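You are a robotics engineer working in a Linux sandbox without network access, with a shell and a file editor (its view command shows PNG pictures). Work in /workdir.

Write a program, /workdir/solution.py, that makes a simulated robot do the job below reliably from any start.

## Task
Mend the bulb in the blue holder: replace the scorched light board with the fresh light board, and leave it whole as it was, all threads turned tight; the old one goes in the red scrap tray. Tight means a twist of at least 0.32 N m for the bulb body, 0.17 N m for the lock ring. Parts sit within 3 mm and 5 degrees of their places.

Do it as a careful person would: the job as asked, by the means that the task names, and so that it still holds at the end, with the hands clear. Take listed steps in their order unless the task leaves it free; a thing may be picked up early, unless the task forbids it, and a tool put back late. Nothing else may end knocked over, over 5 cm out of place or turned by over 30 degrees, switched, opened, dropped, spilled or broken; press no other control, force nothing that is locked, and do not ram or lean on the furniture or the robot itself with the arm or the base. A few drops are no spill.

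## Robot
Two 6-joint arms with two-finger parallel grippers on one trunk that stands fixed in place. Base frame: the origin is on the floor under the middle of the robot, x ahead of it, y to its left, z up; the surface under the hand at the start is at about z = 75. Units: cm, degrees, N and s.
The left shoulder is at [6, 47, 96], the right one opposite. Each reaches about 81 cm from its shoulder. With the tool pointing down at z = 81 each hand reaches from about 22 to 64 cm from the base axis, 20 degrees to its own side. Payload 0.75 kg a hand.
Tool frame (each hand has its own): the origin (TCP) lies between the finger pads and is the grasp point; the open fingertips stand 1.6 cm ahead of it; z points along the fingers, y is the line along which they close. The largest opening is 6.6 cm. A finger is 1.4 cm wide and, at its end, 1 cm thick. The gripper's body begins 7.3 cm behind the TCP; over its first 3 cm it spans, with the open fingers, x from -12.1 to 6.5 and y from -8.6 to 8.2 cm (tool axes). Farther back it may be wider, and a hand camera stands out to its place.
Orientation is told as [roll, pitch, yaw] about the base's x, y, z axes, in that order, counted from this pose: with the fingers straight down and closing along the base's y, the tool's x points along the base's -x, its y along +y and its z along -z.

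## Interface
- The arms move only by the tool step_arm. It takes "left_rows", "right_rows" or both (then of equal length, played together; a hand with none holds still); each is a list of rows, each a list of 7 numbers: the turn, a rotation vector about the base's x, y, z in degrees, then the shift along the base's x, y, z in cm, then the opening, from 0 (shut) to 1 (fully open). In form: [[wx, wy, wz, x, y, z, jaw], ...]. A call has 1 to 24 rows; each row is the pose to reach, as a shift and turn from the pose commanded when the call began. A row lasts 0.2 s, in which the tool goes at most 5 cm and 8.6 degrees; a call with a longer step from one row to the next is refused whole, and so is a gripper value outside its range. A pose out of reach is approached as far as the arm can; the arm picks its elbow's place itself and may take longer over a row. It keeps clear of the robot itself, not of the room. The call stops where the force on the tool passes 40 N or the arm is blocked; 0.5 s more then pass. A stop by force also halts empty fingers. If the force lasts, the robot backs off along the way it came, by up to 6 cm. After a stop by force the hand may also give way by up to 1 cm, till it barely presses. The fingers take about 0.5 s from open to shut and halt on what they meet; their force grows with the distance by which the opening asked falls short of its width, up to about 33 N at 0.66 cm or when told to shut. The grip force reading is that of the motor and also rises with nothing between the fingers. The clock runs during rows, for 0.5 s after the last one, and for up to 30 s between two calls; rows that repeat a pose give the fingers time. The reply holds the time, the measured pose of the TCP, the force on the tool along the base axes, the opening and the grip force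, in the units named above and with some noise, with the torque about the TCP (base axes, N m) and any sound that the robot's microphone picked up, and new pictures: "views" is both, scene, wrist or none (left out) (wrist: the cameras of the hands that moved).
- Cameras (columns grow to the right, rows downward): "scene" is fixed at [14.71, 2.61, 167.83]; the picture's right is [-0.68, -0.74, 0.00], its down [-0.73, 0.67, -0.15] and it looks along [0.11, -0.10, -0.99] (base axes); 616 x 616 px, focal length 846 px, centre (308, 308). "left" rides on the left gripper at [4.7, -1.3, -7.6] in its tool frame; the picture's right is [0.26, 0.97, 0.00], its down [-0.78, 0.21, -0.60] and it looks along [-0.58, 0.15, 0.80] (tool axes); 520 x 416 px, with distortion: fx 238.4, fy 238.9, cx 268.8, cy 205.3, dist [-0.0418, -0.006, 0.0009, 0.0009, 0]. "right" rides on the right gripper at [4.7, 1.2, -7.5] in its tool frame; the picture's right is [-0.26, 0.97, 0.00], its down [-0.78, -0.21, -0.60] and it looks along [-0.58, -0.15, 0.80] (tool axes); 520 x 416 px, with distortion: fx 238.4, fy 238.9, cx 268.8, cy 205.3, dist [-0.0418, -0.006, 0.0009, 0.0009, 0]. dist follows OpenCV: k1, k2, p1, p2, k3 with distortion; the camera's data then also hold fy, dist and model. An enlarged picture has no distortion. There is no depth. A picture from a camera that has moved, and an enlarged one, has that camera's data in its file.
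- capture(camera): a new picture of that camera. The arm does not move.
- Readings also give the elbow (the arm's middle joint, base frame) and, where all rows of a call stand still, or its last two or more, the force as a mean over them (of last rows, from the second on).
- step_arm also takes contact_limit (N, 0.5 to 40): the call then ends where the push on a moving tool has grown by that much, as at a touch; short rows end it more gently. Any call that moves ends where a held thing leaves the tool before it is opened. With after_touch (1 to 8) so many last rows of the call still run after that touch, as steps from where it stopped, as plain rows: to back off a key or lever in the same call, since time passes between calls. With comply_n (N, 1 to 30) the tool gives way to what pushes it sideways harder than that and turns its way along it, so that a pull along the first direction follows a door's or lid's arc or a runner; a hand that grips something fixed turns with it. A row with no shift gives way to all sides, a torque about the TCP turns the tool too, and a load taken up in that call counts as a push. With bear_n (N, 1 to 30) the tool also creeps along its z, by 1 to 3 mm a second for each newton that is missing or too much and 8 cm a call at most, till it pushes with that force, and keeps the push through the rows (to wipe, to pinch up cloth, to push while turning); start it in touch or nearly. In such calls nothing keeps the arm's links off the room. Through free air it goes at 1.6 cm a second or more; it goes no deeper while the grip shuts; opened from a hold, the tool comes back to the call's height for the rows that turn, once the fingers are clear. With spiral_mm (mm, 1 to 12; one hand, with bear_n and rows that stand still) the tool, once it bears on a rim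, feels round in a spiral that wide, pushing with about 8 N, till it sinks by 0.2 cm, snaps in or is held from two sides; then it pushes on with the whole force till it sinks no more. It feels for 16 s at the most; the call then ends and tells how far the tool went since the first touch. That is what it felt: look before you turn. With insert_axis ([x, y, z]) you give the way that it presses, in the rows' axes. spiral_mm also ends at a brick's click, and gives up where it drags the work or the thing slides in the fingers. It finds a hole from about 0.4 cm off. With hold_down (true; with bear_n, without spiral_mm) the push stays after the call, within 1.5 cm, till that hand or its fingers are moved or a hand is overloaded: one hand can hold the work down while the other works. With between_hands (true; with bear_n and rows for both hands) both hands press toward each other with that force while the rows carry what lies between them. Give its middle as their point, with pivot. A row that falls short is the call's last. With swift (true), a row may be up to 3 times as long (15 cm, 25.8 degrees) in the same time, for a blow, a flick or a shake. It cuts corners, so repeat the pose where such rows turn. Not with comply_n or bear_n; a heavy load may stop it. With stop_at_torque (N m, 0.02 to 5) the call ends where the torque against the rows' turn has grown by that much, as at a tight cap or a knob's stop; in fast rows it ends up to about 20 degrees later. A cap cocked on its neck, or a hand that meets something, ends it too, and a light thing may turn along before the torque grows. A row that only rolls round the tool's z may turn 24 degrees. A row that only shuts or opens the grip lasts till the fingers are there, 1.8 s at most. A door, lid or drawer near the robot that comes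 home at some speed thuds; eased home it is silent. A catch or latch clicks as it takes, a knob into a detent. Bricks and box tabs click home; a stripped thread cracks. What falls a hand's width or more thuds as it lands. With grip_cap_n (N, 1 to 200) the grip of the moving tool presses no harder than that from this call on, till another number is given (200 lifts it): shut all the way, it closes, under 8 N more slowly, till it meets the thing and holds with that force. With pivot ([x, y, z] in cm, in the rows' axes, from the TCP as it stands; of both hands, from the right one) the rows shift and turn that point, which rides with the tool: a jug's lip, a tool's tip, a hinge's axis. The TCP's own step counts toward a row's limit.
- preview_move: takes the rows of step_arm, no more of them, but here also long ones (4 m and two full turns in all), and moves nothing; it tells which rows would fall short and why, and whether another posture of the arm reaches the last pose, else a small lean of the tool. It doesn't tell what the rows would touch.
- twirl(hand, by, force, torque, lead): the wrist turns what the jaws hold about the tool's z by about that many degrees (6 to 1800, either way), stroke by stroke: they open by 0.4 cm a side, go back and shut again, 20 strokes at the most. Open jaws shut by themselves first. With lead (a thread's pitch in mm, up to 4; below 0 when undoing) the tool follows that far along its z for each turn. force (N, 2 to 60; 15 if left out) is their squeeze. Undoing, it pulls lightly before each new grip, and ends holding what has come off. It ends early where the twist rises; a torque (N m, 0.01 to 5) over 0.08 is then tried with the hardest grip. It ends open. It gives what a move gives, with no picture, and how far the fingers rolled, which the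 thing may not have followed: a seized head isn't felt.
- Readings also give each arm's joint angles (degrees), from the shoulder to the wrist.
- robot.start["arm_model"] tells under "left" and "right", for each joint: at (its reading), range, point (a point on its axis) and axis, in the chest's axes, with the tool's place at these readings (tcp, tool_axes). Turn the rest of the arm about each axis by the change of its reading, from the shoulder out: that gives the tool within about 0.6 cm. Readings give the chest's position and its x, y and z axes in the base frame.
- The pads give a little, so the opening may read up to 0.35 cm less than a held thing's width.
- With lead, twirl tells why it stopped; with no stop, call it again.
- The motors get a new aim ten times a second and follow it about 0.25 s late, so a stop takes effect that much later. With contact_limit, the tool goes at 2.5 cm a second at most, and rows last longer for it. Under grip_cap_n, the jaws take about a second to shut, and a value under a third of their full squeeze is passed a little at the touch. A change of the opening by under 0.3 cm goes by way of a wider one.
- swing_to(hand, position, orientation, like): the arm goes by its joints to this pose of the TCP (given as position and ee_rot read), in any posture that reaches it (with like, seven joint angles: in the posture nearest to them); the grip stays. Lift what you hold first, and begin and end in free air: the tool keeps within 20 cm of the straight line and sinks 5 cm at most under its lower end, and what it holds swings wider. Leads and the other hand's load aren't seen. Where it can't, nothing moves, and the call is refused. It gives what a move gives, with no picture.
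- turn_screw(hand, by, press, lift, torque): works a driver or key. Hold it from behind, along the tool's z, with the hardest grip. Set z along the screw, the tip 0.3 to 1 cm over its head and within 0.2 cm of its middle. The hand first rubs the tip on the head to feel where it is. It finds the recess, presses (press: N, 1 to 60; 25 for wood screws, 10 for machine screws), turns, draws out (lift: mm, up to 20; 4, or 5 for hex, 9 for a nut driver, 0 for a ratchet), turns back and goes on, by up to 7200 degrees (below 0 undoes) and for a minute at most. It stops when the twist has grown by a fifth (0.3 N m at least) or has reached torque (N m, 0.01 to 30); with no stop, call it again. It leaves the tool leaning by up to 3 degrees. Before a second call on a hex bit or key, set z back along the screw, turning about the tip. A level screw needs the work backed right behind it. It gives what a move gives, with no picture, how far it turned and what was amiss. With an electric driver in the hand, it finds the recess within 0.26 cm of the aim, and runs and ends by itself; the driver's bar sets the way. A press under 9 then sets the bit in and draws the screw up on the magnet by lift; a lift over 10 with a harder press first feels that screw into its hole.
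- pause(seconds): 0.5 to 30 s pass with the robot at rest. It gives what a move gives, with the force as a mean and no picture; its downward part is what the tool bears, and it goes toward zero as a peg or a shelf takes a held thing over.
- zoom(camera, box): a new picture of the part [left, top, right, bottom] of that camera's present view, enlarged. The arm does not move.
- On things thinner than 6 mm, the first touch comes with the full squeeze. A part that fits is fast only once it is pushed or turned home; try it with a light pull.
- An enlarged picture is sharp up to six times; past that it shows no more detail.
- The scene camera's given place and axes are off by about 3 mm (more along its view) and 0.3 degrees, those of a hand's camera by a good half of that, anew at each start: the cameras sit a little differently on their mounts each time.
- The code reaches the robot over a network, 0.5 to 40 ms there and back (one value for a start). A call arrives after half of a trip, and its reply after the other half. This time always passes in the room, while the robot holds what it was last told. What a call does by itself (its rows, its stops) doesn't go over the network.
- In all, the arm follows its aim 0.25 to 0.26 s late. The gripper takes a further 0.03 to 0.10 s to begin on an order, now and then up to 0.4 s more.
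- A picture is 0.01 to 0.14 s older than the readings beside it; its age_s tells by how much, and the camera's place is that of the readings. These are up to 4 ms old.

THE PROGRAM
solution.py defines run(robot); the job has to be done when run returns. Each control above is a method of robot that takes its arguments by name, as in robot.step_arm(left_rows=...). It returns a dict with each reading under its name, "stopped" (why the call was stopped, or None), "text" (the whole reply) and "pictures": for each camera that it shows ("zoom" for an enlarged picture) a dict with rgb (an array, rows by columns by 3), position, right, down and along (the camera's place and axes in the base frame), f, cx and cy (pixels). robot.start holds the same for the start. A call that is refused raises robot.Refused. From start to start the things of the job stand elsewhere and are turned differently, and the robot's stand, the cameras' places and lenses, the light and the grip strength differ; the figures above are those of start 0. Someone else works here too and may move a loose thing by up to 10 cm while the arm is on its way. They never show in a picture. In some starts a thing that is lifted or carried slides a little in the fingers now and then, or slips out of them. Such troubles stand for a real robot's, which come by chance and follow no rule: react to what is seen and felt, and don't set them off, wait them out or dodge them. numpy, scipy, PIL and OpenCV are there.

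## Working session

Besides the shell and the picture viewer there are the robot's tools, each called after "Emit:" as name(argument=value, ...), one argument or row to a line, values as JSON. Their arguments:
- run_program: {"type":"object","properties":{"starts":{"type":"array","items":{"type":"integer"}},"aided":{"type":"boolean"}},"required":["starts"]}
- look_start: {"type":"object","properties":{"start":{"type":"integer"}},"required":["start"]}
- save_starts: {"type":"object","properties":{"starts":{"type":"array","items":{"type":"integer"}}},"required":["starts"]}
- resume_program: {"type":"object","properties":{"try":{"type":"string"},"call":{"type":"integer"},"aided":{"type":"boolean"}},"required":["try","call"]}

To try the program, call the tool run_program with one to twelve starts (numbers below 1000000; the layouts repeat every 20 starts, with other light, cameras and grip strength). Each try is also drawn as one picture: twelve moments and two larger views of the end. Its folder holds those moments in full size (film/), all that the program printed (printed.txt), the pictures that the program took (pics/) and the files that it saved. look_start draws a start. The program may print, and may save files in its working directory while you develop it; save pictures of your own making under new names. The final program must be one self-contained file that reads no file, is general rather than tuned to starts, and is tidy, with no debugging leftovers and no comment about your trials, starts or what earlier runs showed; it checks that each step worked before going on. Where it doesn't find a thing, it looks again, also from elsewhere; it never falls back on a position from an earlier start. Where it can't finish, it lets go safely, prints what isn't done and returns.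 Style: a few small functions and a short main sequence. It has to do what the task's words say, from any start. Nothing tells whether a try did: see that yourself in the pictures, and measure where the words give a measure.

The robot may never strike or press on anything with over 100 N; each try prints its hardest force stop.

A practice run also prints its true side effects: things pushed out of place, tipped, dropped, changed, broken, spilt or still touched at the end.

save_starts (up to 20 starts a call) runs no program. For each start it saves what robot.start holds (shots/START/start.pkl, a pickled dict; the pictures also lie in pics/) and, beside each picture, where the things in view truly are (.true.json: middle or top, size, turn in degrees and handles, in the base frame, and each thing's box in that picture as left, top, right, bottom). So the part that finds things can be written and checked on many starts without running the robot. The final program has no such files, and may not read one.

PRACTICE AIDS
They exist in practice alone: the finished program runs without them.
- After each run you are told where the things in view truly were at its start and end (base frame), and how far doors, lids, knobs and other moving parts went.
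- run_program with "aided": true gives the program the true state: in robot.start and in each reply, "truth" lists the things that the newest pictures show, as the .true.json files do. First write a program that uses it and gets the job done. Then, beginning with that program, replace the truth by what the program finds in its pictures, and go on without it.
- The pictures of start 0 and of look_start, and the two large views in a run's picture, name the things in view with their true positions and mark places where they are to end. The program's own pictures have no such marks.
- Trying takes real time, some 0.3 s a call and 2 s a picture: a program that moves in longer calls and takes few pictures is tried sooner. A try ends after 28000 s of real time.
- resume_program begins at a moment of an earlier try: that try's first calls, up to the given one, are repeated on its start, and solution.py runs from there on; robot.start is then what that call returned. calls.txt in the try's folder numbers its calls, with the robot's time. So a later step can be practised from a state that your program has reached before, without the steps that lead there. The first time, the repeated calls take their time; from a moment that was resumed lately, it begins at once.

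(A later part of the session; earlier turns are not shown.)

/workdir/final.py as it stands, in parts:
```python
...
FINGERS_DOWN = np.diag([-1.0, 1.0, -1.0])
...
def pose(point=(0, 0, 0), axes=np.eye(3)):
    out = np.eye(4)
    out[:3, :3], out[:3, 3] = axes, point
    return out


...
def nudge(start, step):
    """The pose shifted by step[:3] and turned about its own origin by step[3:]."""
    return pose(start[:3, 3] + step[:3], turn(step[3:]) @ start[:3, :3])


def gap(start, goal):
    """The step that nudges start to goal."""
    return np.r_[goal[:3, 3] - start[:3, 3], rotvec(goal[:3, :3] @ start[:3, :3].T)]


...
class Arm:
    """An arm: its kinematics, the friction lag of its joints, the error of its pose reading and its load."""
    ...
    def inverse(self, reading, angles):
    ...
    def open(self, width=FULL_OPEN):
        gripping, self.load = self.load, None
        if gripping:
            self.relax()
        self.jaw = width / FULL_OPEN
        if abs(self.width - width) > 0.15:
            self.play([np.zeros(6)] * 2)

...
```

```bash
cd /workdir; cat > dev/f7.py <<'E'
import re,pickle,sys
exec(open('/workdir/final.py').read())
np.set_printoptions(precision=2,suppress=True,linewidth=220)
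class R: start=pickle.load(open('/workdir/shots/6/start.pkl','rb'))
a=Arm(R,'right')
out=pickle.load(open('/workdir/runs/029_start6/x1.pkl','rb'))
Q=np.array([o['q'] for o in out]); 
def rnd(x,r): return np.round(np.asarray(x)/r)*r if r else np.asarray(x)
def score(cmds,name):
    D=np.array([a.inverse(c,q)-q for c,q in zip(cmds,Q)])
    X=np.array([np.r_[o['F'],o['M'],1] for o in out]); r=D-X@np.linalg.lstsq(X,D,rcond=None)[0]
    print(name,D.std(0),r.std(0),np.diff(r,axis=0).std(0))
C=[o['cmd'] for o in out]
score(C,'none')
for rp in (.05,.1,.2):
    score([pose(rnd(c[:3,3],rp),c[:3,:3]) for c in C],'abs pos %s'%rp)
for rr in (.1,.2,.5,1):
    score([pose(c[:3,3],Rotation.from_euler('xyz',rnd(Rotation.from_matrix(c[:3,:3]@FINGERS_DOWN).as_euler('xyz',degrees=True),rr),degrees=True).as_matrix()@FINGERS_DOWN) for c in C],'abs rot %s'%rr)
for rp in (0,.01,.1):
  for rr in (0,.01,.1):
    cs=[C[0]]
    for k in range(1,len(C)):
        g=gap(C[k-1],C[k]); cs.append(nudge(cs[-1],np.r_[rnd(g[:3],rp),rnd(g[3:],rr)]))
    score(cs,'rel %s %s'%(rp,rr))
for k in range(6,50):
    print(out[k]['tag'],'cmd',gap(C[k-1],C[k]),'got',gap(out[k-1]['read'],out[k]['read']),'off',gap(C[k],out[k]['read']))
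E
python3 dev/f7.py | sed -E 's/ +/ /g; s/\[ /[/g; s/ \]/]/g'
```

```text
none [0.06 0.43 0.53 0.06 0.4 0.05] [0.05 0.29 0.48 0.06 0.34 0.04] [0.03 0.26 0.39 0.05 0.3 0.03]
abs pos 0.05 [0.06 0.43 0.54 0.06 0.4 0.05] [0.05 0.29 0.49 0.06 0.34 0.04] [0.03 0.27 0.44 0.05 0.31 0.03]
abs pos 0.1 [0.06 0.46 0.6 0.06 0.42 0.05] [0.06 0.33 0.56 0.06 0.37 0.05] [0.03 0.37 0.61 0.05 0.39 0.03]
abs pos 0.2 [0.09 0.52 0.69 0.06 0.45 0.08] [0.09 0.38 0.66 0.06 0.4 0.08] [0.08 0.38 0.68 0.05 0.4 0.07]
abs rot 0.1 [0.06 0.43 0.53 0.06 0.4 0.04] [0.05 0.29 0.48 0.06 0.34 0.04] [0.03 0.26 0.4 0.05 0.3 0.03]
abs rot 0.2 [0.06 0.44 0.52 0.06 0.4 0.04] [0.05 0.29 0.48 0.06 0.35 0.04] [0.03 0.3 0.46 0.05 0.36 0.03]
abs rot 0.5 [0.06 0.48 0.64 0.06 0.5 0.04] [0.05 0.35 0.6 0.06 0.45 0.04] [0.03 0.41 0.72 0.05 0.55 0.03]
abs rot 1 [0.06 0.6 1.05 0.06 0.83 0.04] [0.05 0.54 1. 0.06 0.79 0.04] [0.03 0.6 1.12 0.05 0.9 0.03]
rel 0 0 [0.06 0.43 0.53 0.06 0.4 0.05] [0.05 0.29 0.48 0.06 0.34 0.04] [0.03 0.26 0.39 0.05 0.3 0.03]
rel 0 0.01 [0.06 0.43 0.52 0.06 0.39 0.04] [0.05 0.28 0.47 0.06 0.33 0.04] [0.03 0.26 0.39 0.05 0.3 0.03]
rel 0 0.1 [0.06 0.44 0.76 0.07 0.57 0.04] [0.05 0.36 0.69 0.07 0.51 0.04] [0.03 0.26 0.48 0.05 0.34 0.03]
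rel 0.01 0 [0.06 0.43 0.53 0.06 0.4 0.04] [0.05 0.29 0.48 0.06 0.34 0.04] [0.03 0.26 0.39 0.05 0.3 0.03]
rel 0.01 0.01 [0.06 0.43 0.52 0.06 0.4 0.04] [0.05 0.29 0.48 0.06 0.33 0.04] [0.03 0.26 0.39 0.05 0.3 0.03]
rel 0.01 0.1 [0.06 0.44 0.75 0.07 0.56 0.04] [0.05 0.36 0.67 0.07 0.5 0.04] [0.03 0.26 0.47 0.05 0.33 0.03]
rel 0.1 0 [0.06 0.95 1.51 0.06 0.81 0.05] [0.05 0.74 1.35 0.06 0.69 0.04] [0.03 0.53 0.86 0.05 0.52 0.03]
rel 0.1 0.01 [0.06 0.96 1.54 0.06 0.83 0.04] [0.05 0.76 1.38 0.06 0.71 0.04] [0.03 0.54 0.87 0.05 0.53 0.03]
rel 0.1 0.1 [0.06 0.84 1.36 0.07 0.73 0.04] [0.05 0.65 1.19 0.07 0.62 0.04] [0.03 0.49 0.81 0.05 0.48 0.03]
j2 n1 +1 cmd [-0.04 -0.04 -0.1 -0.15 0.14 -0.] got [-0.03 -0.03 -0.23 -0.29 0.27 0.2] off [0. -0.3 -0.91 -0.88 0.82 -0.1]
j2 n1 +1 cmd [-0.04 -0.05 -0.1 -0.15 0.14 0.] got [0. 0. 0. -0.07 0.07 -0.] off [0.04 -0.25 -0.8 -0.81 0.75 -0.1]
j2 n1 +1 cmd [-0.04 -0.05 -0.1 -0.15 0.14 0.] got [-0.07 -0.06 -0.09 -0.29 0.27 -0.] off [0.02 -0.26 -0.79 -0.95 0.88 -0.1]
j2 n1 +1 cmd [-0.04 -0.05 -0.1 -0.15 0.14 0.] got [0.03 0.04 -0.26 0. 0. 0.] off [0.09 -0.18 -0.94 -0.81 0.75 -0.1]
j2 n1 +1 cmd [-0.04 -0.05 -0.1 -0.15 0.14 0.] got [-0.05 -0.04 -0.22 -0.07 0.07 -0.1] off [0.08 -0.17 -1.06 -0.73 0.68 -0.2]
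j2 n1 +1 cmd [-0.04 -0.05 -0.1 -0.15 0.14 0.] got [-0.11 -0.07 0.09 -0.44 0.41 -0.] off [0.01 -0.2 -0.87 -1.03 0.95 -0.2]
j2 n1 +1 cmd [-0.04 -0.05 -0.1 -0.15 0.14 0.] got [-0.03 -0.03 -0.43 -0.07 0.07 0.] off [0.03 -0.18 -1.2 -0.95 0.88 -0.2]
j2 n1 +0 cmd [0. 0. 0. -0. -0. 0.] got [0. 0. -0.01 0. 0. 0.] off [0.03 -0.18 -1.21 -0.95 0.88 -0.2]
j2 n1 +0 cmd [0. 0. 0. -0. -0. 0.] got [-0.01 0. -0.01 -0.07 0.07 0.] off [0.02 -0.18 -1.22 -1.03 0.95 -0.2]
j2 n1 -1 cmd [0.04 0.05 0.1 0.15 -0.14 0.] got [-0.01 -0.01 0. 0. 0. 0.] off [-0.04 -0.24 -1.32 -1.17 1.09 -0.2]
j2 n1 -1 cmd [0.04 0.05 0.1 0.15 -0.14 0.] got [-0.01 -0.01 0. 0. 0. 0.] off [-0.09 -0.29 -1.42 -1.32 1.23 -0.2]
j2 n1 -1 cmd [0.04 0.05 0.1 0.15 -0.14 0.] got [-0.06 0.06 0.01 0. 0. 0.] off [-0.19 -0.28 -1.51 -1.47 1.36 -0.2]
j2 n1 -1 cmd [0.04 0.05 0.1 0.15 -0.14 0.] got [0.06 0.11 -0.05 0.29 -0.13 -0.] off [-0.17 -0.21 -1.67 -1.32 1.37 -0.21]
j2 n1 -1 cmd [0.04 0.05 0.1 0.15 -0.14 0.] got [-0.03 -0.03 0.12 -0.07 0.07 -0.] off [-0.25 -0.29 -1.65 -1.54 1.57 -0.21]
j2 n1 -1 cmd [0.04 0.05 0.1 0.15 -0.14 0.] got [0.05 0.04 -0.4 0.22 -0.2 0.] off [-0.24 -0.3 -2.16 -1.47 1.5 -0.21]
j2 n1 -1 cmd [0.04 0.04 0.1 0.15 -0.14 0.] got [0.06 0.1 0.53 0.15 -0.14 -0.] off [-0.22 -0.24 -1.73 -1.47 1.5 -0.21]
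j2 n1 -1 cmd [0.04 0.04 0.1 0.15 -0.14 0.] got [0.08 0.05 0.34 0.22 -0.2 0.] off [-0.18 -0.23 -1.49 -1.4 1.43 -0.21]
j2 n1 -1 cmd [0.04 0.04 0.1 0.15 -0.14 0.] got [0. 0.09 0.04 0.21 -0.06 -0.] off [-0.22 -0.19 -1.56 -1.33 1.51 -0.21]
j2 n1 -1 cmd [0.04 0.04 0.1 0.15 -0.14 0.] got [0.1 -0.01 0.06 0.01 -0.28 0.01] off [-0.16 -0.24 -1.6 -1.47 1.36 -0.2]
j2 n1 +0 cmd [0. 0. 0. 0. 0. 0.] got [0.05 -0.01 0.01 -0.06 -0.21 0.] off [-0.11 -0.25 -1.59 -1.53 1.15 -0.2]
j2 n1 +0 cmd [0. 0. 0. 0. 0. 0.] got [0. 0. 0.01 0. 0. 0.] off [-0.11 -0.25 -1.58 -1.53 1.15 -0.2]
j2 n1 +1 cmd [-0.04 -0.04 -0.1 -0.15 0.14 0.] got [0.01 0.02 0.19 0. 0. 0.] off [-0.06 -0.19 -1.29 -1.38 1.01 -0.2]
j2 n1 +1 cmd [-0.04 -0.04 -0.1 -0.15 0.14 0.] got [0.01 0.01 0.02 0.14 0. -0.] off [-0.01 -0.13 -1.16 -1.09 0.88 -0.2]
j2 n1 +1 cmd [-0.04 -0.04 -0.1 -0.15 0.14 0.] got [-0.03 -0.04 -0.3 -0.15 0.14 0.] off [0. -0.13 -1.36 -1.09 0.88 -0.2]
j4 n1 +1 cmd [-0.03 -0.03 0. -0.09 0.08 0.] got [-0.02 -0.02 -0.02 0. 0. 0.] off [0.01 -0.12 -1.38 -1.01 0.8 -0.2]
j4 n1 +1 cmd [-0.03 -0.03 0. -0.09 0.08 0.] got [0. 0. 0. 0. 0. 0.] off [0.04 -0.09 -1.38 -0.92 0.72 -0.2]
j4 n1 +1 cmd [-0.03 -0.03 0. -0.09 0.08 0.] got [-0.04 -0.04 -0.01 -0.07 0.07 0.] off [0.03 -0.1 -1.39 -0.9 0.7 -0.2]
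j4 n1 +1 cmd [-0.03 -0.03 0. -0.09 0.08 0.] got [-0.14 -0.11 -0.29 -0.51 0.48 -0.] off [-0.09 -0.18 -1.68 -1.33 1.1 -0.2]
j4 n1 +1 cmd [-0.03 -0.03 0. -0.09 0.08 0.] got [-0.04 -0.07 0.11 -0.07 0.07 0.] off [-0.1 -0.22 -1.57 -1.31 1.08 -0.2]
j4 n1 +1 cmd [-0.03 -0.03 0. -0.09 0.08 0.] got [-0.02 0.01 -0.12 -0.07 0.07 -0.] off [-0.09 -0.18 -1.69 -1.3 1.07 -0.2]
j4 n1 +1 cmd [-0.03 -0.03 0. -0.09 0.08 0.] got [-0.09 -0.11 0.15 -0.22 0.35 -0.] off [-0.15 -0.26 -1.54 -1.44 1.33 -0.2]
j4 n1 +0 cmd [0. 0. 0. 0. -0. 0.] got [0. 0. 0.02 0. 0. 0.] off [-0.15 -0.26 -1.52 -1.44 1.33 -0.2]
j4 n1 +0 cmd [0. 0. 0. 0. -0. 0.] got [0. 0.01 0.02 0. 0. 0.] off [-0.15 -0.25 -1.5 -1.44 1.33 -0.2]
j4 n1 -1 cmd [0.03 0.03 -0. 0.09 -0.08 -0.] got [0. 0.01 0.02 0. 0. 0.] off [-0.18 -0.27 -1.48 -1.52 1.42 -0.2]
j4 n1 -1 cmd [0.03 0.03 -0. 0.09 -0.08 -0.] got [0.06 0.11 0.21 0.43 -0.27 -0.] off [-0.15 -0.19 -1.27 -1.18 1.23 -0.21]
j4 n1 -1 cmd [0.03 0.03 -0. 0.09 -0.08 -0.] got [0. 0.01 0. 0. 0. 0.] off [-0.18 -0.21 -1.27 -1.27 1.31 -0.21]
j4 n1 -1 cmd [0.03 0.03 -0. 0.09 -0.08 -0.] got [0.02 0.01 0. 0.01 -0.14 0.1] off [-0.18 -0.23 -1.27 -1.35 1.25 -0.1]
j4 n1 -1 cmd [0.03 0.03 -0. 0.09 -0.08 -0.] got [0.03 0.03 0. 0.07 -0.07 0.] off [-0.18 -0.23 -1.27 -1.36 1.26 -0.1]
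j4 n1 -1 cmd [0.03 0.03 -0. 0.09 -0.08 -0.] got [0.08 0.07 -0.01 0.22 -0.2 0.] off [-0.13 -0.19 -1.28 -1.23 1.14 -0.1]
j4 n1 -1 cmd [0.03 0.03 -0. 0.09 -0.08 -0.] got [0.01 -0.02 -0.39 -0.07 0.07 -0.] off [-0.15 -0.24 -1.67 -1.39 1.29 -0.1]
j4 n1 -1 cmd [0.03 0.03 0. 0.09 -0.08 -0.] got [-0.02 0.01 0.12 0. 0. 0.] off [-0.2 -0.26 -1.55 -1.48 1.37 -0.1]
j4 n1 -1 cmd [0.03 0.03 0. 0.09 -0.08 -0.] got [0.02 0.04 0.13 0.07 -0.07 0.] off [-0.21 -0.25 -1.42 -1.5 1.39 -0.1]
j4 n1 -1 cmd [0.03 0.03 0. 0.09 -0.08 -0.] got [0.06 0.12 -0.02 0.36 -0.2 -0.] off [-0.18 -0.16 -1.44 -1.22 1.27 -0.11]
j4 n1 +0 cmd [0. 0. 0. -0. -0. 0.] got [0. 0. 0. 0. 0. 0.] off [-0.18 -0.16 -1.44 -1.22 1.27 -0.11]
```

```bash
cd /workdir; wc -l src/*.py dev/hooks.py; cat src/p1_geom.py src/p2_const.py src/p3_vision.py
```

```text
   86 src/p1_geom.py
   73 src/p2_const.py
  225 src/p3_vision.py
  272 src/p4_arm.py
  288 src/p5_bench.py
  175 src/p6_job.py
  121 dev/hooks.py
 1240 total
from dataclasses import dataclass

import cv2
import numpy as np
from scipy import ndimage
from scipy.optimize import least_squares
from scipy.spatial import cKDTree
from scipy.spatial.transform import Rotation

# ---------------------------------------------------------------- poses (4 x 4; cm and degrees)

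FINGERS_DOWN = np.diag([-1.0, 1.0, -1.0])


def turn(rotvec):
    return Rotation.from_rotvec(np.array(rotvec, float), degrees=True).as_matrix()


def rotvec(matrix):
    return Rotation.from_matrix(matrix[:3, :3]).as_rotvec(degrees=True)


def pose(point=(0, 0, 0), axes=np.eye(3)):
    out = np.eye(4)
    out[:3, :3], out[:3, 3] = axes, point
    return out


def lift(height):
    return pose((0, 0, height))


def standing(point, yaw=0.0):
    return pose(point, turn((0, 0, yaw)))


def upright(point, yaw):
    """A tool pose with the fingers straight down."""
    return standing(point, yaw) @ pose(axes=FINGERS_DOWN)


def nudge(start, step):
    """The pose shifted by step[:3] and turned about its own origin by step[3:]."""
    return pose(start[:3, 3] + step[:3], turn(step[3:]) @ start[:3, :3])


def gap(start, goal):
    """The step that nudges start to goal."""
    return np.r_[goal[:3, 3] - start[:3, 3], rotvec(goal[:3, :3] @ start[:3, :3].T)]


def place(frame, points):
    return np.asarray(points, float) @ frame[:3, :3].T + frame[:3, 3]


def heading(tool):
    """The yaw of a tool pose."""
    return np.degrees(np.arctan2(-tool[0, 1], tool[1, 1]))


def tilt(frame):
    return np.degrees(np.arccos(min(1.0, abs(frame[2, 2]))))


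def wrap(angle):
    return (angle + 180) % 360 - 180


def length(vector):
    return float(np.linalg.norm(vector))


def lathe(*profile):
    """Points on the circles (radius, height) of a turned shape."""
    angles = np.radians(np.arange(0, 360, 7.5))
    return np.array([(r * np.cos(a), r * np.sin(a), z) for r, z in profile for a in angles])


def block(xs, ys, zs):
    return np.array([(x, y, z) for x in xs for y in ys for z in zs], float)


def sheet(centre, half, height, pitch=0.25):
    """A level grid of points round a centre."""
    xs, ys = (c + np.arange(-h, h + pitch / 2, pitch) for c, h in zip(centre, half))
    return np.stack(np.broadcast_arrays(xs[:, None], ys[None, :], float(height)), -1)


# ---------------------------------------------------------------- the things and the hand

TABLE = 75.0
RIM = 84.4                   # height of the bulb body's rim; the holder's frame has its origin there
PITCH = 0.15                 # of the lock ring's thread
THREAD = 0.3                 # its length
TIGHT = 0.58                 # N m as read: enough for the ring and for the body, which takes the same twist
TRIES = 8                    # attempts at each step

EDGE_MIN = 5                 # weakest colour step that counts as an edge
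WOOD, BLUE, RED = (1, 0, -1), (-0.6, 0, 0.6), (1, -0.5, -0.5)


@dataclass(eq=False)
class Part:
    """A loose thing; its frame has the origin in the middle of its underside."""
    name: str
    model: list              # (convex shape, tint) pairs, the nearest to the camera first
    seat: float = 0.0        # height of its underside over the rim, when it is fitted
    width: float = 0.0       # where it is gripped
    grasp: float = 0.0       # height of the TCP over its underside
    opening: float = 0.0     # of the fingers, to pass round it

    @property
    def points(self):
        return np.vstack([shape for shape, _ in self.model])

    @property
    def in_hand(self):
        """Its frame in the tool's, when it is held as meant."""
        return pose((0, 0, self.grasp), FINGERS_DOWN)


CAP = [(2.95 * np.cos(a), 1.55 + 2.65 * np.sin(a)) for a in np.radians(np.arange(0, 91, 7.5))]
BOARD = [(lathe((0.62, 0.15), (0.62, 2.08)), None), (lathe((2.57, 0), (2.57, 0.15)), None)]
DOME = Part("dome", [(lathe((2.92, 0), *CAP), None)], 0.05, 5.85, 1.85, 6.6)
RING = Part("lock ring", [(lathe((2.16, 1.35)), None), (lathe((2.57, 0), (2.57, 1.35)), None)], -0.2, 5.08, 1.85, 6.6)
OLD = Part("scorched board", BOARD, -0.45, 1.13, 2.15, 2.8)
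FRESH = Part("fresh board", BOARD, -0.45, 1.13, 2.15, 2.8)
TRAY = Part("scrap tray", [(block((-5.5, 5.5), (-4.5, 4.5), (1.0, 2.2)), RED)])
TRAY_FLOOR = 0.4

BODY = [(1.8, -4.0), (2.89, -0.45), (2.89, 0.0)]
BASE = [(lathe((2.9, -7.8), (2.9, -7.5)), BLUE), (block((-4.51, 4.51), (-4.51, 4.51), (-9.4, -7.8)), WOOD)]
WHOLE_BULB = [(lathe(*BODY, (2.92, DOME.seat), *[(r, z + DOME.seat) for r, z in CAP]), None)] + BASE
BULB_TOP = RIM + DOME.seat + CAP[-1][1]
POST_TOP = RIM + OLD.seat + 2.15

FULL_OPEN = 6.6
TIP = 1.6                    # of the fingers, ahead of the TCP
HAND = np.vstack([block(np.linspace(-3.6, 3.6, 5), np.linspace(-8.6, 8.6, 11), (-7.3,)),
                  block((5, 6.5), (-3, -1.5, 0, 1.5, 3), (-7.3,)),
                  block(np.linspace(-12.1, -5, 5), (-4, -2, 0, 2, 4), (-7.3,))])
CHEST = 15.5                 # how far the robot's chest stands out
MAX_LEAN = 9.0               # of the tool, to reach a thing
JOINTS = [0, 1, 3, 4, 5, 6]  # the arm's real joints among the seven readings


def fingers(width):
    """The two fingers as convex bodies in the tool's frame."""
    return [np.vstack([block((-0.6, 0.6), (0, 0.6), (TIP,)), block((-0.9, 0.9), (0,), (-5.5,)),
                       block((-3, 3), (1.6, 4), (-5.5,))]) * (1, side, 1) + (0, side * width / 2, 0)
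            for side in (-1, 1)]


class Mishap(Exception):
    """An attempt at a step went wrong."""


class Trouble(Exception):
    """A step can't be finished."""


# ---------------------------------------------------------------- fitting outlines to pictures

class View:
    """A picture with its camera."""

    def __init__(self, picture):
        self.rgb = picture["rgb"]
        self.camera = pose(picture["position"], np.c_[picture["right"], picture["down"], picture["along"]])
        self.focal = np.array([picture["f"], picture.get("fy", picture["f"])])
        self.centre = np.array([picture["cx"], picture["cy"]])
        self.radial = picture.get("dist", (0, 0))[:2]
        self.size = np.array(self.rgb.shape[1::-1])
        self.smooth = cv2.GaussianBlur(self.rgb.astype(np.float32), (0, 0), 0.9)
        self.blind = np.zeros(self.rgb.shape[:2], np.uint8)

    def project(self, points):
        local = (np.asarray(points, float) - self.camera[:3, 3]) @ self.camera[:3, :3]
        flat = local[..., :2] / np.maximum(local[..., 2:], 0.3)
        r2 = np.minimum((flat ** 2).sum(-1, keepdims=True), 3.0)
        return self.centre + self.focal * flat * (1 + r2 * (self.radial[0] + r2 * self.radial[1]))

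    def colours(self, pixels):
        """The colours at an n x m grid of pixel positions; NaN outside the picture."""
        grid = (pixels - 0.5).astype(np.float32)
        return cv2.remap(self.smooth, grid, None, cv2.INTER_LINEAR, borderValue=(np.nan,) * 3)

    def sample(self, points):
        """The colours at an n x m grid of points; NaN where they aren't in sight."""
        pixels = self.project(points)
        cols, rows = np.moveaxis(np.clip(pixels, 0, self.size - 1).astype(int), -1, 0)
        return np.where(self.blind[rows, cols, None] > 0, np.nan, self.colours(pixels))

    def pixels_per_cm(self, point):
        return self.focal[0] / max(1.0, (point - self.camera[:3, 3]) @ self.camera[:3, 2])

    def mask(self, bodies):
        """The pixels covered by convex bodies, with a margin."""
        mask = np.zeros(self.rgb.shape[:2], np.uint8)
        for body in bodies:
            hull = cv2.convexHull(np.clip(self.project(body), -2e4, 2e4).astype(np.int32))
            cv2.fillConvexPoly(mask, hull, 1)
            cv2.polylines(mask, [hull], True, 1, 6)
        return mask


def outline(view, frame, shape, hidden):
    """Points on the visible outline of a convex shape, and their outward normals in the picture."""
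    pixels = view.project(place(frame, shape))
    ring = cv2.convexHull(pixels.astype(np.float32), returnPoints=False).ravel()
    ring = np.r_[ring, ring[0]]
    sides = np.diff(pixels[ring], axis=0)
    run = np.r_[0, np.cumsum(np.linalg.norm(sides, axis=1) + 1e-6)]
    marks = np.linspace(0, run[-1], int(np.clip(run[-1] / 4, 40, 200)), endpoint=False)
    side = np.searchsorted(run, marks, "right") - 1
    points = np.c_[tuple(np.interp(marks, run, shape[ring, k]) for k in range(3))]
    normals = sides[side][:, ::-1] * (1, -1) / np.diff(run)[side, None]
    spots = view.project(place(frame, points))
    normals *= np.sign(((spots - pixels.mean(0)) * normals).sum(1))[:, None]
    cols, rows = np.clip(spots, 0, view.size - 1).astype(int).T
    seen = ((spots > 3) & (spots < view.size - 3)).all(1) & (hidden[rows, cols] == 0)
    return points[seen], normals[seen]


def edge_strength(view, spots, normals, offsets, tint):
    """How sharply the tint (with None: any colour) falls outward, at offsets along each normal."""
    line = spots[:, None] + normals[:, None] * offsets[None, :, None]
    fall = view.colours(line - 0.7 * normals[:, None]) - view.colours(line + 0.7 * normals[:, None])
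    strength = np.linalg.norm(fall, axis=2) / 1.5 if tint is None else fall @ np.array(tint, np.float32)
    return np.maximum(np.nan_to_num(strength), 0)


def best_shift(view, spots, normals, tint, reach):
    """The shift in the picture, of reach pixels at most, that lays an outline on the most edges."""
    offsets = np.arange(-reach - 1.0, reach + 2)
    votes = np.sqrt(np.minimum(edge_strength(view, spots, normals, offsets, tint), 30))
    votes = ndimage.gaussian_filter1d(ndimage.maximum_filter1d(votes, 3, axis=1), 1 + reach / 25, axis=1)
    steps = np.arange(-reach, reach + 1, 1 + reach // 25)
    shifts = np.array([(x, y) for x in steps for y in steps if x * x + y * y <= reach ** 2])
    columns = np.rint(shifts @ normals.T + reach + 1).astype(int)
    return shifts[votes[np.arange(len(spots)), columns].sum(1).argmax()]


def find_edges(view, spots, normals, tint, window):
    """The strongest edge near each spot, to a fraction of a pixel, and whether there is one."""
    offsets = np.arange(-window, window + 0.25, 0.5)
    strength = edge_strength(view, spots, normals, offsets, tint)
    peak = (strength * (1 - 0.4 * (offsets / window) ** 2))[:, 1:-1].argmax(1) + 1
    before, top, after = (strength[np.arange(len(spots)), peak + k] for k in (-1, 0, 1))
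    fine = np.clip((after - before) / (4 * np.maximum(2 * top - before - after, 1e-3)), -0.5, 0.5)
    found = (top > EDGE_MIN) & (top >= 0.95 * np.maximum(before, after))
    return spots + normals * (offsets[peak] + fine)[:, None], found


def fit(view, model, guess, spread, reach):
    """The pose at which a model's outlines lie on the picture's edges, and the share of each that does.

    spread tells how far the guess may be off (3 shifts, 3 turns); outlines are sought within reach cm.
    """
    step = np.zeros(6)
    for window in (7, 5, 3, 2.5):
        frame, hidden, matches = nudge(guess, step), view.blind, []
        for shape, tint in model:
            points, normals = outline(view, frame, shape, hidden)
            hidden = hidden | view.mask([place(frame, shape)])
            if len(points) < 8:
                matches.append((points[:0], normals[:0], normals[:0], 8))
                continue
            spots = view.project(place(frame, points))
            if window == 7:
                pixels = int(reach * view.pixels_per_cm(place(frame, shape).mean(0))) + 1
                spots = spots + best_shift(view, spots, normals, tint, pixels)
            edges, found = find_edges(view, spots, normals, tint, min(window, 3 + 4 * reach))
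            matches.append((points[found], normals[found], edges[found], len(points)))

        def misfits(trial):
            moved = nudge(guess, trial)
            return [((view.project(place(moved, p)) - e) * n).sum(1) for p, n, e, _ in matches]

        def residuals(trial):
            misfit = np.concatenate(misfits(trial))
            soft = misfit * np.sqrt(np.log1p(misfit ** 2 + 1e-9) / (misfit ** 2 + 1e-9))
            return np.r_[0.6 * soft, trial / spread]

        step = least_squares(residuals, step, x_scale=[0.1] * 3 + [1] * 3, max_nfev=25).x
    return nudge(guess, step), [(np.abs(m) < 1.3).sum() / match[3] for m, match in zip(misfits(step), matches)]


def best(fits):
    return max(fits, key=lambda found: sum(found[1]))


def zoom_box(view, points):
    """A box of the picture's own shape, inside it, round these points."""
    pixels = np.clip(view.project(points), 0, view.size)
    low, high = pixels.min(0), pixels.max(0)
    size = view.size * np.clip(((high - low) / view.size).max(), 1 / 6, 1)
    corner = np.clip((low + high - size) / 2, 0, view.size - size)
    return [int(v) for v in (*corner, *(corner + size))]


def around(frame, radius=4.5):
    return place(frame, lathe((radius, 0), (radius - 1, 3.5)))


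# ---------------------------------------------------------------- finding things in pictures

def round_things(view, grid):
    """The points of a level grid where something light, about as wide as the bulb's parts, stands out."""
    shade = np.log(view.sample(grid)[..., 2] + 10)
    light = ndimage.maximum_filter(np.nan_to_num(shade), 3)
    contrasts = []
    for angle in np.radians(np.arange(0, 360, 22.5)):
        way = np.array([np.cos(angle), np.sin(angle)]) / (grid[1, 0, 0] - grid[0, 0, 0])
        inner, outer = (ndimage.shift(image, -np.rint(way * radius), order=0, cval=np.nan)
                        for image, radius in ((light, 2.3), (shade, 3.9)))
        contrasts.append(np.nan_to_num(inner - outer))
    score = ndimage.gaussian_filter(np.percentile(contrasts, 30, axis=0), 1)
    peaks = (score == ndimage.maximum_filter(score, 21)) & (score > 0.12)
    return list(grid[peaks][np.argsort(-score[peaks])][:8])


def red_things(view, grid):
    """The pose of the largest red patch on a level grid, in a list, if it is large enough for the tray."""
    red, green, blue = np.moveaxis(view.sample(grid) + 5, -1, 0)
    labels, count = ndimage.label((red > 1.5 * green) & (blue > 0.8 * green))
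    patch = grid[labels == np.bincount(labels.ravel(), minlength=2)[1:].argmax() + 1]
    if len(patch) * (grid[1, 0, 0] - grid[0, 0, 0]) ** 2 < 25:
        return []
    centre, (along, across), angle = cv2.minAreaRect(patch[:, :2].astype(np.float32))
    return [standing((*centre, TABLE), angle if along > across else angle + 90)]


def candidates(view, part, centre, half):
    """Poses on the bench, within half (x, y) of the centre, where the part may be."""
    if part is TRAY:
        return red_things(view, sheet(centre, half, TABLE + 2))
    return [pose((*point[:2], TABLE)) for point in round_things(view, sheet(centre, half, TABLE + 0.8))]


def tones(view, frame, *circles):
    """The colours in sight on circles (radius, height) round a frame's axis."""
    colours = view.sample(place(frame, lathe(*circles))[None])[0]
    return colours[~np.isnan(colours[:, 0])] + 5


def scorched(view, frame):
    """Whether a board has a brown stain outside its circle of lights."""
    red, _, blue = tones(view, frame, (2.05, 0.15), (2.2, 0.15)).T
    return np.mean(red / blue > 1.22 * np.median(red / blue)) > 0.04


def hollow(view, frame):
    """Whether the middle of a round thing is much darker than its edge."""
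    middle, edge = tones(view, frame, (0.3, 0), (1.2, 0), (1.5, 0)), tones(view, frame, (2.35, 1.0))
    return len(middle) > 0 and np.median(middle[:, 2]) < 0.7 * np.median(edge[:, 2])


def locate(view, part, guess):
    """The pose of a thing of the part's shape that lies near the guess, else None."""
    spread = (1, 1, 0.25, 1, 1, 15 if part is TRAY else 0.01)
    frame, shares = fit(view, part.model, guess, spread, 1.5)
    return frame if shares[-1] > 0.5 and min(shares) > 0.35 and abs(frame[2, 3] - guess[2, 3]) < 1.0 else None


def recognise(view, part, guess):
    """The part's pose if it is what lies near the guess, else None."""
    frame = locate(view, part, guess)
    if frame is None or part is TRAY:
        return frame
    if hollow(view, frame) != (part is RING) or part.model is BOARD and scorched(view, frame) != (part is OLD):
        return None
    return frame


def not_mat(view, holder, half):
    """The points round the holder where the view shows anything but the bare mat."""
    grid = sheet(holder[:2, 3], half, TABLE, 0.5)
    shade = np.log(view.sample(grid) + 10)
    mat = np.log(np.median(tones(view, holder, (7.5, TABLE - RIM), (9, TABLE - RIM)), axis=0) + 5)
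    unlike = shade - mat
    plain = (np.abs(unlike).max(-1) < 0.42) & (np.ptp(unlike, axis=-1) < 0.2)
    plain[[0, -1]] = plain[:, [0, -1]] = False
    return grid[~plain][:, :2]
```

```bash
cd /workdir; cat src/p4_arm.py
```

```text
# ---------------------------------------------------------------- the scene camera and the arms

class SceneCamera:
    def __init__(self, robot):
        self.robot, self.lens = robot, View(robot.start["pictures"]["scene"])

    def look(self, points):
        return View(self.robot.zoom(camera="scene", box=zoom_box(self.lens, points))["pictures"]["zoom"])


class Arm:
    """An arm: its kinematics, the friction lag of its joints, the error of its pose reading and its load."""

    def __init__(self, robot, side):
        start, model = robot.start, robot.start["arm_model"][side]
        chest = pose(start["chest position"], np.transpose(start["chest axes"]))
        self.robot, self.side, self.reply = robot, side, start
        self.zero = np.array(model["at"])[JOINTS]
        self.pivots = place(chest, model["point"])[JOINTS]
        self.axes = np.array([chest[:3, :3] @ model["axis"][j] / length(model["axis"][j]) for j in JOINTS])
        self.home = chest @ pose(model["tcp"], Rotation.from_matrix(np.transpose(model["tool_axes"])).as_matrix())
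        self.shoulder, elbow, wrist = self.pivots[[1, 2, 4]]
        self.reach = length(elbow - self.shoulder) + length(wrist - elbow) - 1.0
        self.wrist = place(np.linalg.inv(self.home), wrist)
        self.lens = View(start["pictures"][side])
        self.mount = np.linalg.inv(self.home) @ self.lens.camera
        self.aim = FINGERS_DOWN          # the commanded tool axes
        self.lag, self.error, self.jaw = np.zeros(6), np.zeros(6), 1.0
        self.load, self.held, self.sounds, self.calibrated = None, None, "", False

    def sense(self, name):
        return np.array(self.reply[f"{self.side}_{name}"])

    @property
    def reading(self):
        axes = Rotation.from_euler("xyz", self.sense("ee_rot"), degrees=True).as_matrix()
        return pose(self.sense("position"), axes @ FINGERS_DOWN)

    @property
    def tool(self):
        """Where the tool truly is, as far as is known."""
        return nudge(self.reading, self.error)

    @property
    def width(self):
        return float(self.sense("gripper_width"))

    @property
    def twist(self):
        """The tool's yaw from the arm's own plane, which the last joint sets."""
        return self.sense("joint angles")[-1] * np.sign(self.axes[-1, 2])

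    @property
    def joints(self):
        """The joint readings, refined by the finer pose reading."""
        angles = self.sense("joint angles")[JOINTS]
        tool, jacobian = self.forward(angles)
        weights = np.repeat([3.0, 1.0], 3)
        system = np.vstack([jacobian * weights[:, None], np.eye(6)])
        return angles + np.linalg.lstsq(system, np.r_[gap(tool, self.reading) * weights, np.zeros(6)], rcond=None)[0]

    def forward(self, angles):
        """The tool's pose as it would be read at these joint angles, and the Jacobian."""
        chain, axes, pivots = np.eye(4), [], []
        for axis, pivot, angle in zip(self.axes, self.pivots, angles - self.zero):
            axes.append(chain[:3, :3] @ axis)
            pivots.append(place(chain, pivot))
            spin = turn(axis * angle)
            chain = chain @ pose(pivot - spin @ pivot, spin)
        tool = chain @ self.home
        return tool, np.vstack([np.radians(np.cross(axes, tool[:3, 3] - pivots).T), np.transpose(axes)])

    def inverse(self, reading, angles):
        for _ in range(12):
            tool, jacobian = self.forward(angles)
            miss = gap(tool, reading)
            if length(miss) < 0.002:
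                break
            step = np.linalg.solve(jacobian.T @ jacobian + 1e-5 * np.eye(6), jacobian.T @ miss)
            angles = angles + step / max(1.0, np.abs(step).max() / 15)
            angles[2] = max(angles[2], 14.0)
        return angles

    def bearing(self, point):
        return np.degrees(np.arctan2(point[1] - self.shoulder[1], point[0] - self.shoulder[0]))

    def over(self, point, twist):
        return upright(point, self.bearing(point) + twist)

    def within_reach(self, goal, pivot=0.0):
        """The pose, leaning no more than it must about the point so far ahead of the TCP."""
        ahead = lift(pivot)
        axis = turn((0, 0, self.bearing(goal[:3, 3]))) @ (0, -1, 0)
        for lean in np.arange(0, 45, 0.5):
            leaning = nudge(goal @ ahead, np.r_[0, 0, 0, axis * lean]) @ np.linalg.inv(ahead)
            if length(place(nudge(leaning, -self.error), self.wrist) - self.shoulder) < self.reach:
                break
        return leaning

    def stretch(self, points, height):
        """About how many degrees the tool must lean to reach points (x, y); below 0 there is reach to spare."""
        wrists = np.asarray(points)[..., :2] - self.shoulder[:2] + place(nudge(upright((0, 0, 0), 0), -self.error),
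                                                                         self.wrist)[:2]
        rise = height - self.wrist[2] - self.shoulder[2]
        return np.degrees((np.linalg.norm(wrists, axis=-1) - np.sqrt(self.reach ** 2 - rise ** 2)) / -self.wrist[2])

    def friction(self, angles):
        """How far each joint trails its command through friction, and how far it sags, in degrees."""
        lever = -np.degrees(self.forward(angles)[1][2, 1])
        return np.array([0.14, 0.017 * lever, 0.36, 0.16, 0.21, 0.2]), np.array([0, 0.024 * lever, 0.4, 0, 0, 0])

    def command(self, angles, lag):
        """The commanded pose at which the joints rest at these angles; lag is in shares of their friction."""
        trail, sag = self.friction(angles)
        return self.forward(angles + lag * trail - sag)[0]

    def shoulder_lag(self):
        """The lag of the joint that bears the arm, which shows in the force reading."""
        tool, jacobian = self.forward(self.joints)
        sweep = np.degrees(jacobian[:3, 1]) + np.cross(jacobian[3:, 1], tool[:3, :3] @ self.wrist)
        torque = sweep @ self.sense("ft_force") + 100 * jacobian[3:, 1] @ self.sense("moment")
        return (torque / sweep[2] + 1.0) / 3.1

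    def play(self, steps, **options):
        """Send rows, given as steps from the commanded pose; a knock or a lost load is a mishap."""
        rows = [[float(v) for v in (*step[3:], *step[:3], self.jaw)] for step in steps]
        self.reply = self.robot.step_arm(**{self.side + "_rows": rows}, **options)
        stopped, part = self.reply["stopped"] or "", self.load
        self.sounds += self.reply.get("heard") or ""
        self.aim = turn(steps[-1][3:]) @ self.aim
        if "measured" in stopped:
            self.aim, self.lag = self.reading[:3, :3], np.divide(*self.friction(self.joints)[::-1])
        elif stopped or "out of reach" in self.reply["text"]:
            self.aim = self.command(self.joints, self.lag)[:3, :3]
        self.lag[1] = self.shoulder_lag()
        if part and ("left the tool" in stopped or abs(self.width - part.width) > 0.45):
            self.open(part.opening)
            raise Mishap(f"the {part.name} isn't in the fingers")
        if stopped and "stop_at_torque" not in options:
            raise Mishap(f"the {self.side} hand met something")

    def shift(self, step, pace=2.5):
        """Move by a step in a straight line, pace cm a row, taking up each joint's lag on the way."""
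        step = np.r_[step, np.zeros(6 - len(step))]
        count = int(np.clip(np.ceil(max(length(step[:3]) / pace, length(step[3:]) / 5)), 1, 23))
        first = angles = turned = self.joints
        origin, base = self.forward(first)[0], self.command(first, self.lag)
        lag, way, steps = self.lag, np.zeros(6), []
        for share in np.arange(1, count + 1) / count:
            angles = self.inverse(nudge(origin, step * share), angles)
            contrary = (angles[1] - turned[1]) * step[2] > 0
            going = np.abs(angles - turned) > (0.03, 0.3 if contrary else 0.05, 0.08, 0.1, 0.1, 0.3)
            way = np.where(going, np.sign(angles - turned), way)
            lag = np.where(going & (way * lag < 0.6), way, lag)
            turned = np.where(going, angles, turned)
            steps.append(gap(base, self.command(angles, lag)))
        self.lag = lag
        self.play([steps[0] / 2] * (length(steps[0][:3]) > 3.5) + steps)
        last = self.joints
        moved = np.abs(last - first) > (0.1, 0.2, 0.25, 0.3, 0.35, 0.3)
        way = np.where(np.abs(last - first) < 3, np.sign(last - first), way)
        self.lag = np.where(moved, way, np.clip(lag + (angles - last) / self.friction(last)[0], -2, 2))
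        self.lag[1] = self.shoulder_lag()

    def relax(self):
        """Take the lag out of the joints, so that the tool neither presses nor drifts."""
        step = gap(self.command(self.joints, self.lag), self.command(self.joints, 0))
        self.lag = np.zeros(6)
        self.play([step / 2, step])

    def way_to(self, goal):
        return gap(self.reading, nudge(self.within_reach(goal), -self.error))

    def swivel(self, miss):
        """The step that makes up a sideways miss with the wrist, whose joints are the finest."""
        side = np.r_[miss[:2], 0] * min(1.0, 0.3 / (length(miss[:2]) + 1e-9))
        return np.r_[side, np.degrees(np.cross(self.tool[:3, 2], side) / length(self.wrist))]

    def move(self, goal, pace=2.5):
        self.shift(self.way_to(goal), pace)

    def settle(self, goal, within=0.1, pace=2.0):
        """Move to a pose and correct until the tool rests within so many cm of it, sideways."""
        for attempt in range(14):
            miss, slack = self.way_to(goal), 1 + attempt / 12
            if (length(miss[:2]) > 0.3 + within or abs(miss[2]) > (0.1 + within) * slack
                    or length(miss[3:]) > (1.2 + 4 * within) * slack):
                self.shift(miss * (1 if length(miss[:3]) > 0.5 else 0.75), pace)
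            elif length(miss[:2]) > within * slack:
                self.shift(0.8 * self.swivel(miss))
            else:
                return

    def roll(self, angle, rise=0.0, pace=20.0, **options):
        """Turn the last joint alone, clockwise as seen from behind the hand."""
        count = int(np.clip(np.ceil(abs(angle) / pace), 1, 24))
        self.lag[5] = -np.sign(angle * self.axes[-1, 2])
        self.play([np.r_[0, 0, rise, self.aim[:, 2] * angle] * (k + 1) / count for k in range(count)], **options)

    def travel(self, goal, height):
        """Go to a pose by way of a height that is clear of everything."""
        if self.tool[2, 3] < height - 0.7:
            self.move(lift(height - self.tool[2, 3]) @ self.tool)
        spin = self.twist - wrap(heading(goal) - self.bearing(goal[:3, 3]))
        if abs(spin) > 25:
            self.roll(spin)
        self.move(lift(max(0.0, height - goal[2, 3])) @ goal)
        if goal[2, 3] < height - 0.7:
            self.move(goal)

    def lower(self, goal, force=12.0, until=None):
        """Go down to a pose in short steps; tells whether the tool got there before that force or sound came."""
        self.sounds = ""
        for _ in range(50):
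            miss, push = self.way_to(goal), self.sense("ft_force")[2]
            if miss[2] > -0.08:
                return True
            if push > force or until and until in self.sounds:
                break
            steer = 0.7 * self.swivel(miss) * (push < 5 and length(miss[:2]) > 0.05)
            self.shift(steer + (0, 0, np.clip(miss[2] / 3, -0.5, -0.14), 0, 0, 0))
        return False

    def pull(self, force):
        """Pull the load gently upward; tells whether it came along before that force was reached."""
        start = self.tool[2, 3]
        for _ in range(30):
            self.shift((0, 0, 0.18))
            if self.tool[2, 3] > start + 0.7 or -self.sense("ft_force")[2] > force:
                break
        return self.tool[2, 3] > start + 0.7

    def open(self, width=FULL_OPEN):
        gripping, self.load = self.load, None
        if gripping:
            self.relax()
        self.jaw = width / FULL_OPEN
        if abs(self.width - width) > 0.15:
            self.play([np.zeros(6)] * 2)

    def grip(self, part, point, force=20):
        """Shut the fingers on a part that stands at this point."""
        self.relax()
        self.jaw, self.load, self.held = 0.0, part, part.in_hand
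        self.play([np.zeros(6)] * 2, grip_cap_n=force)
        offset = gap(part.in_hand, np.linalg.inv(self.tool) @ standing(point, heading(self.tool)))
        self.held = nudge(part.in_hand, offset * (1, 0, 1, 0, 1, 0))

    def look(self, points, past_load=True):
        """An enlarged picture of these points from the hand's camera, placed where it truly is."""
        self.lens.camera = self.tool @ self.mount
        view = View(self.robot.zoom(camera=self.side, box=zoom_box(self.lens, points))["pictures"]["zoom"])
        view.camera = self.mount
        carried = [place(self.held, self.load.points * 1.08)] if self.load and past_load else []
        view.blind = view.mask(fingers(self.width) + carried)
        view.camera = self.tool @ self.mount
        return view

    def check_load(self):
        """See how the load now sits in the fingers, along which it may have slid."""
        view = self.look(around(self.tool @ self.held, 4.0), past_load=False)
        view.camera = self.mount
        held, shares = best(fit(view, self.load.model, lift(slide) @ self.held, (0.2, 0.06, 0.2, 1, 3, 0.01), 0.6)
                            for slide in (0, 0.45, 0.9))
        if min(shares) > 0.35:
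            self.held = held

    def carrying(self, frame):
        """The tool's pose that brings the load to a frame."""
        return frame @ np.linalg.inv(self.held)
```

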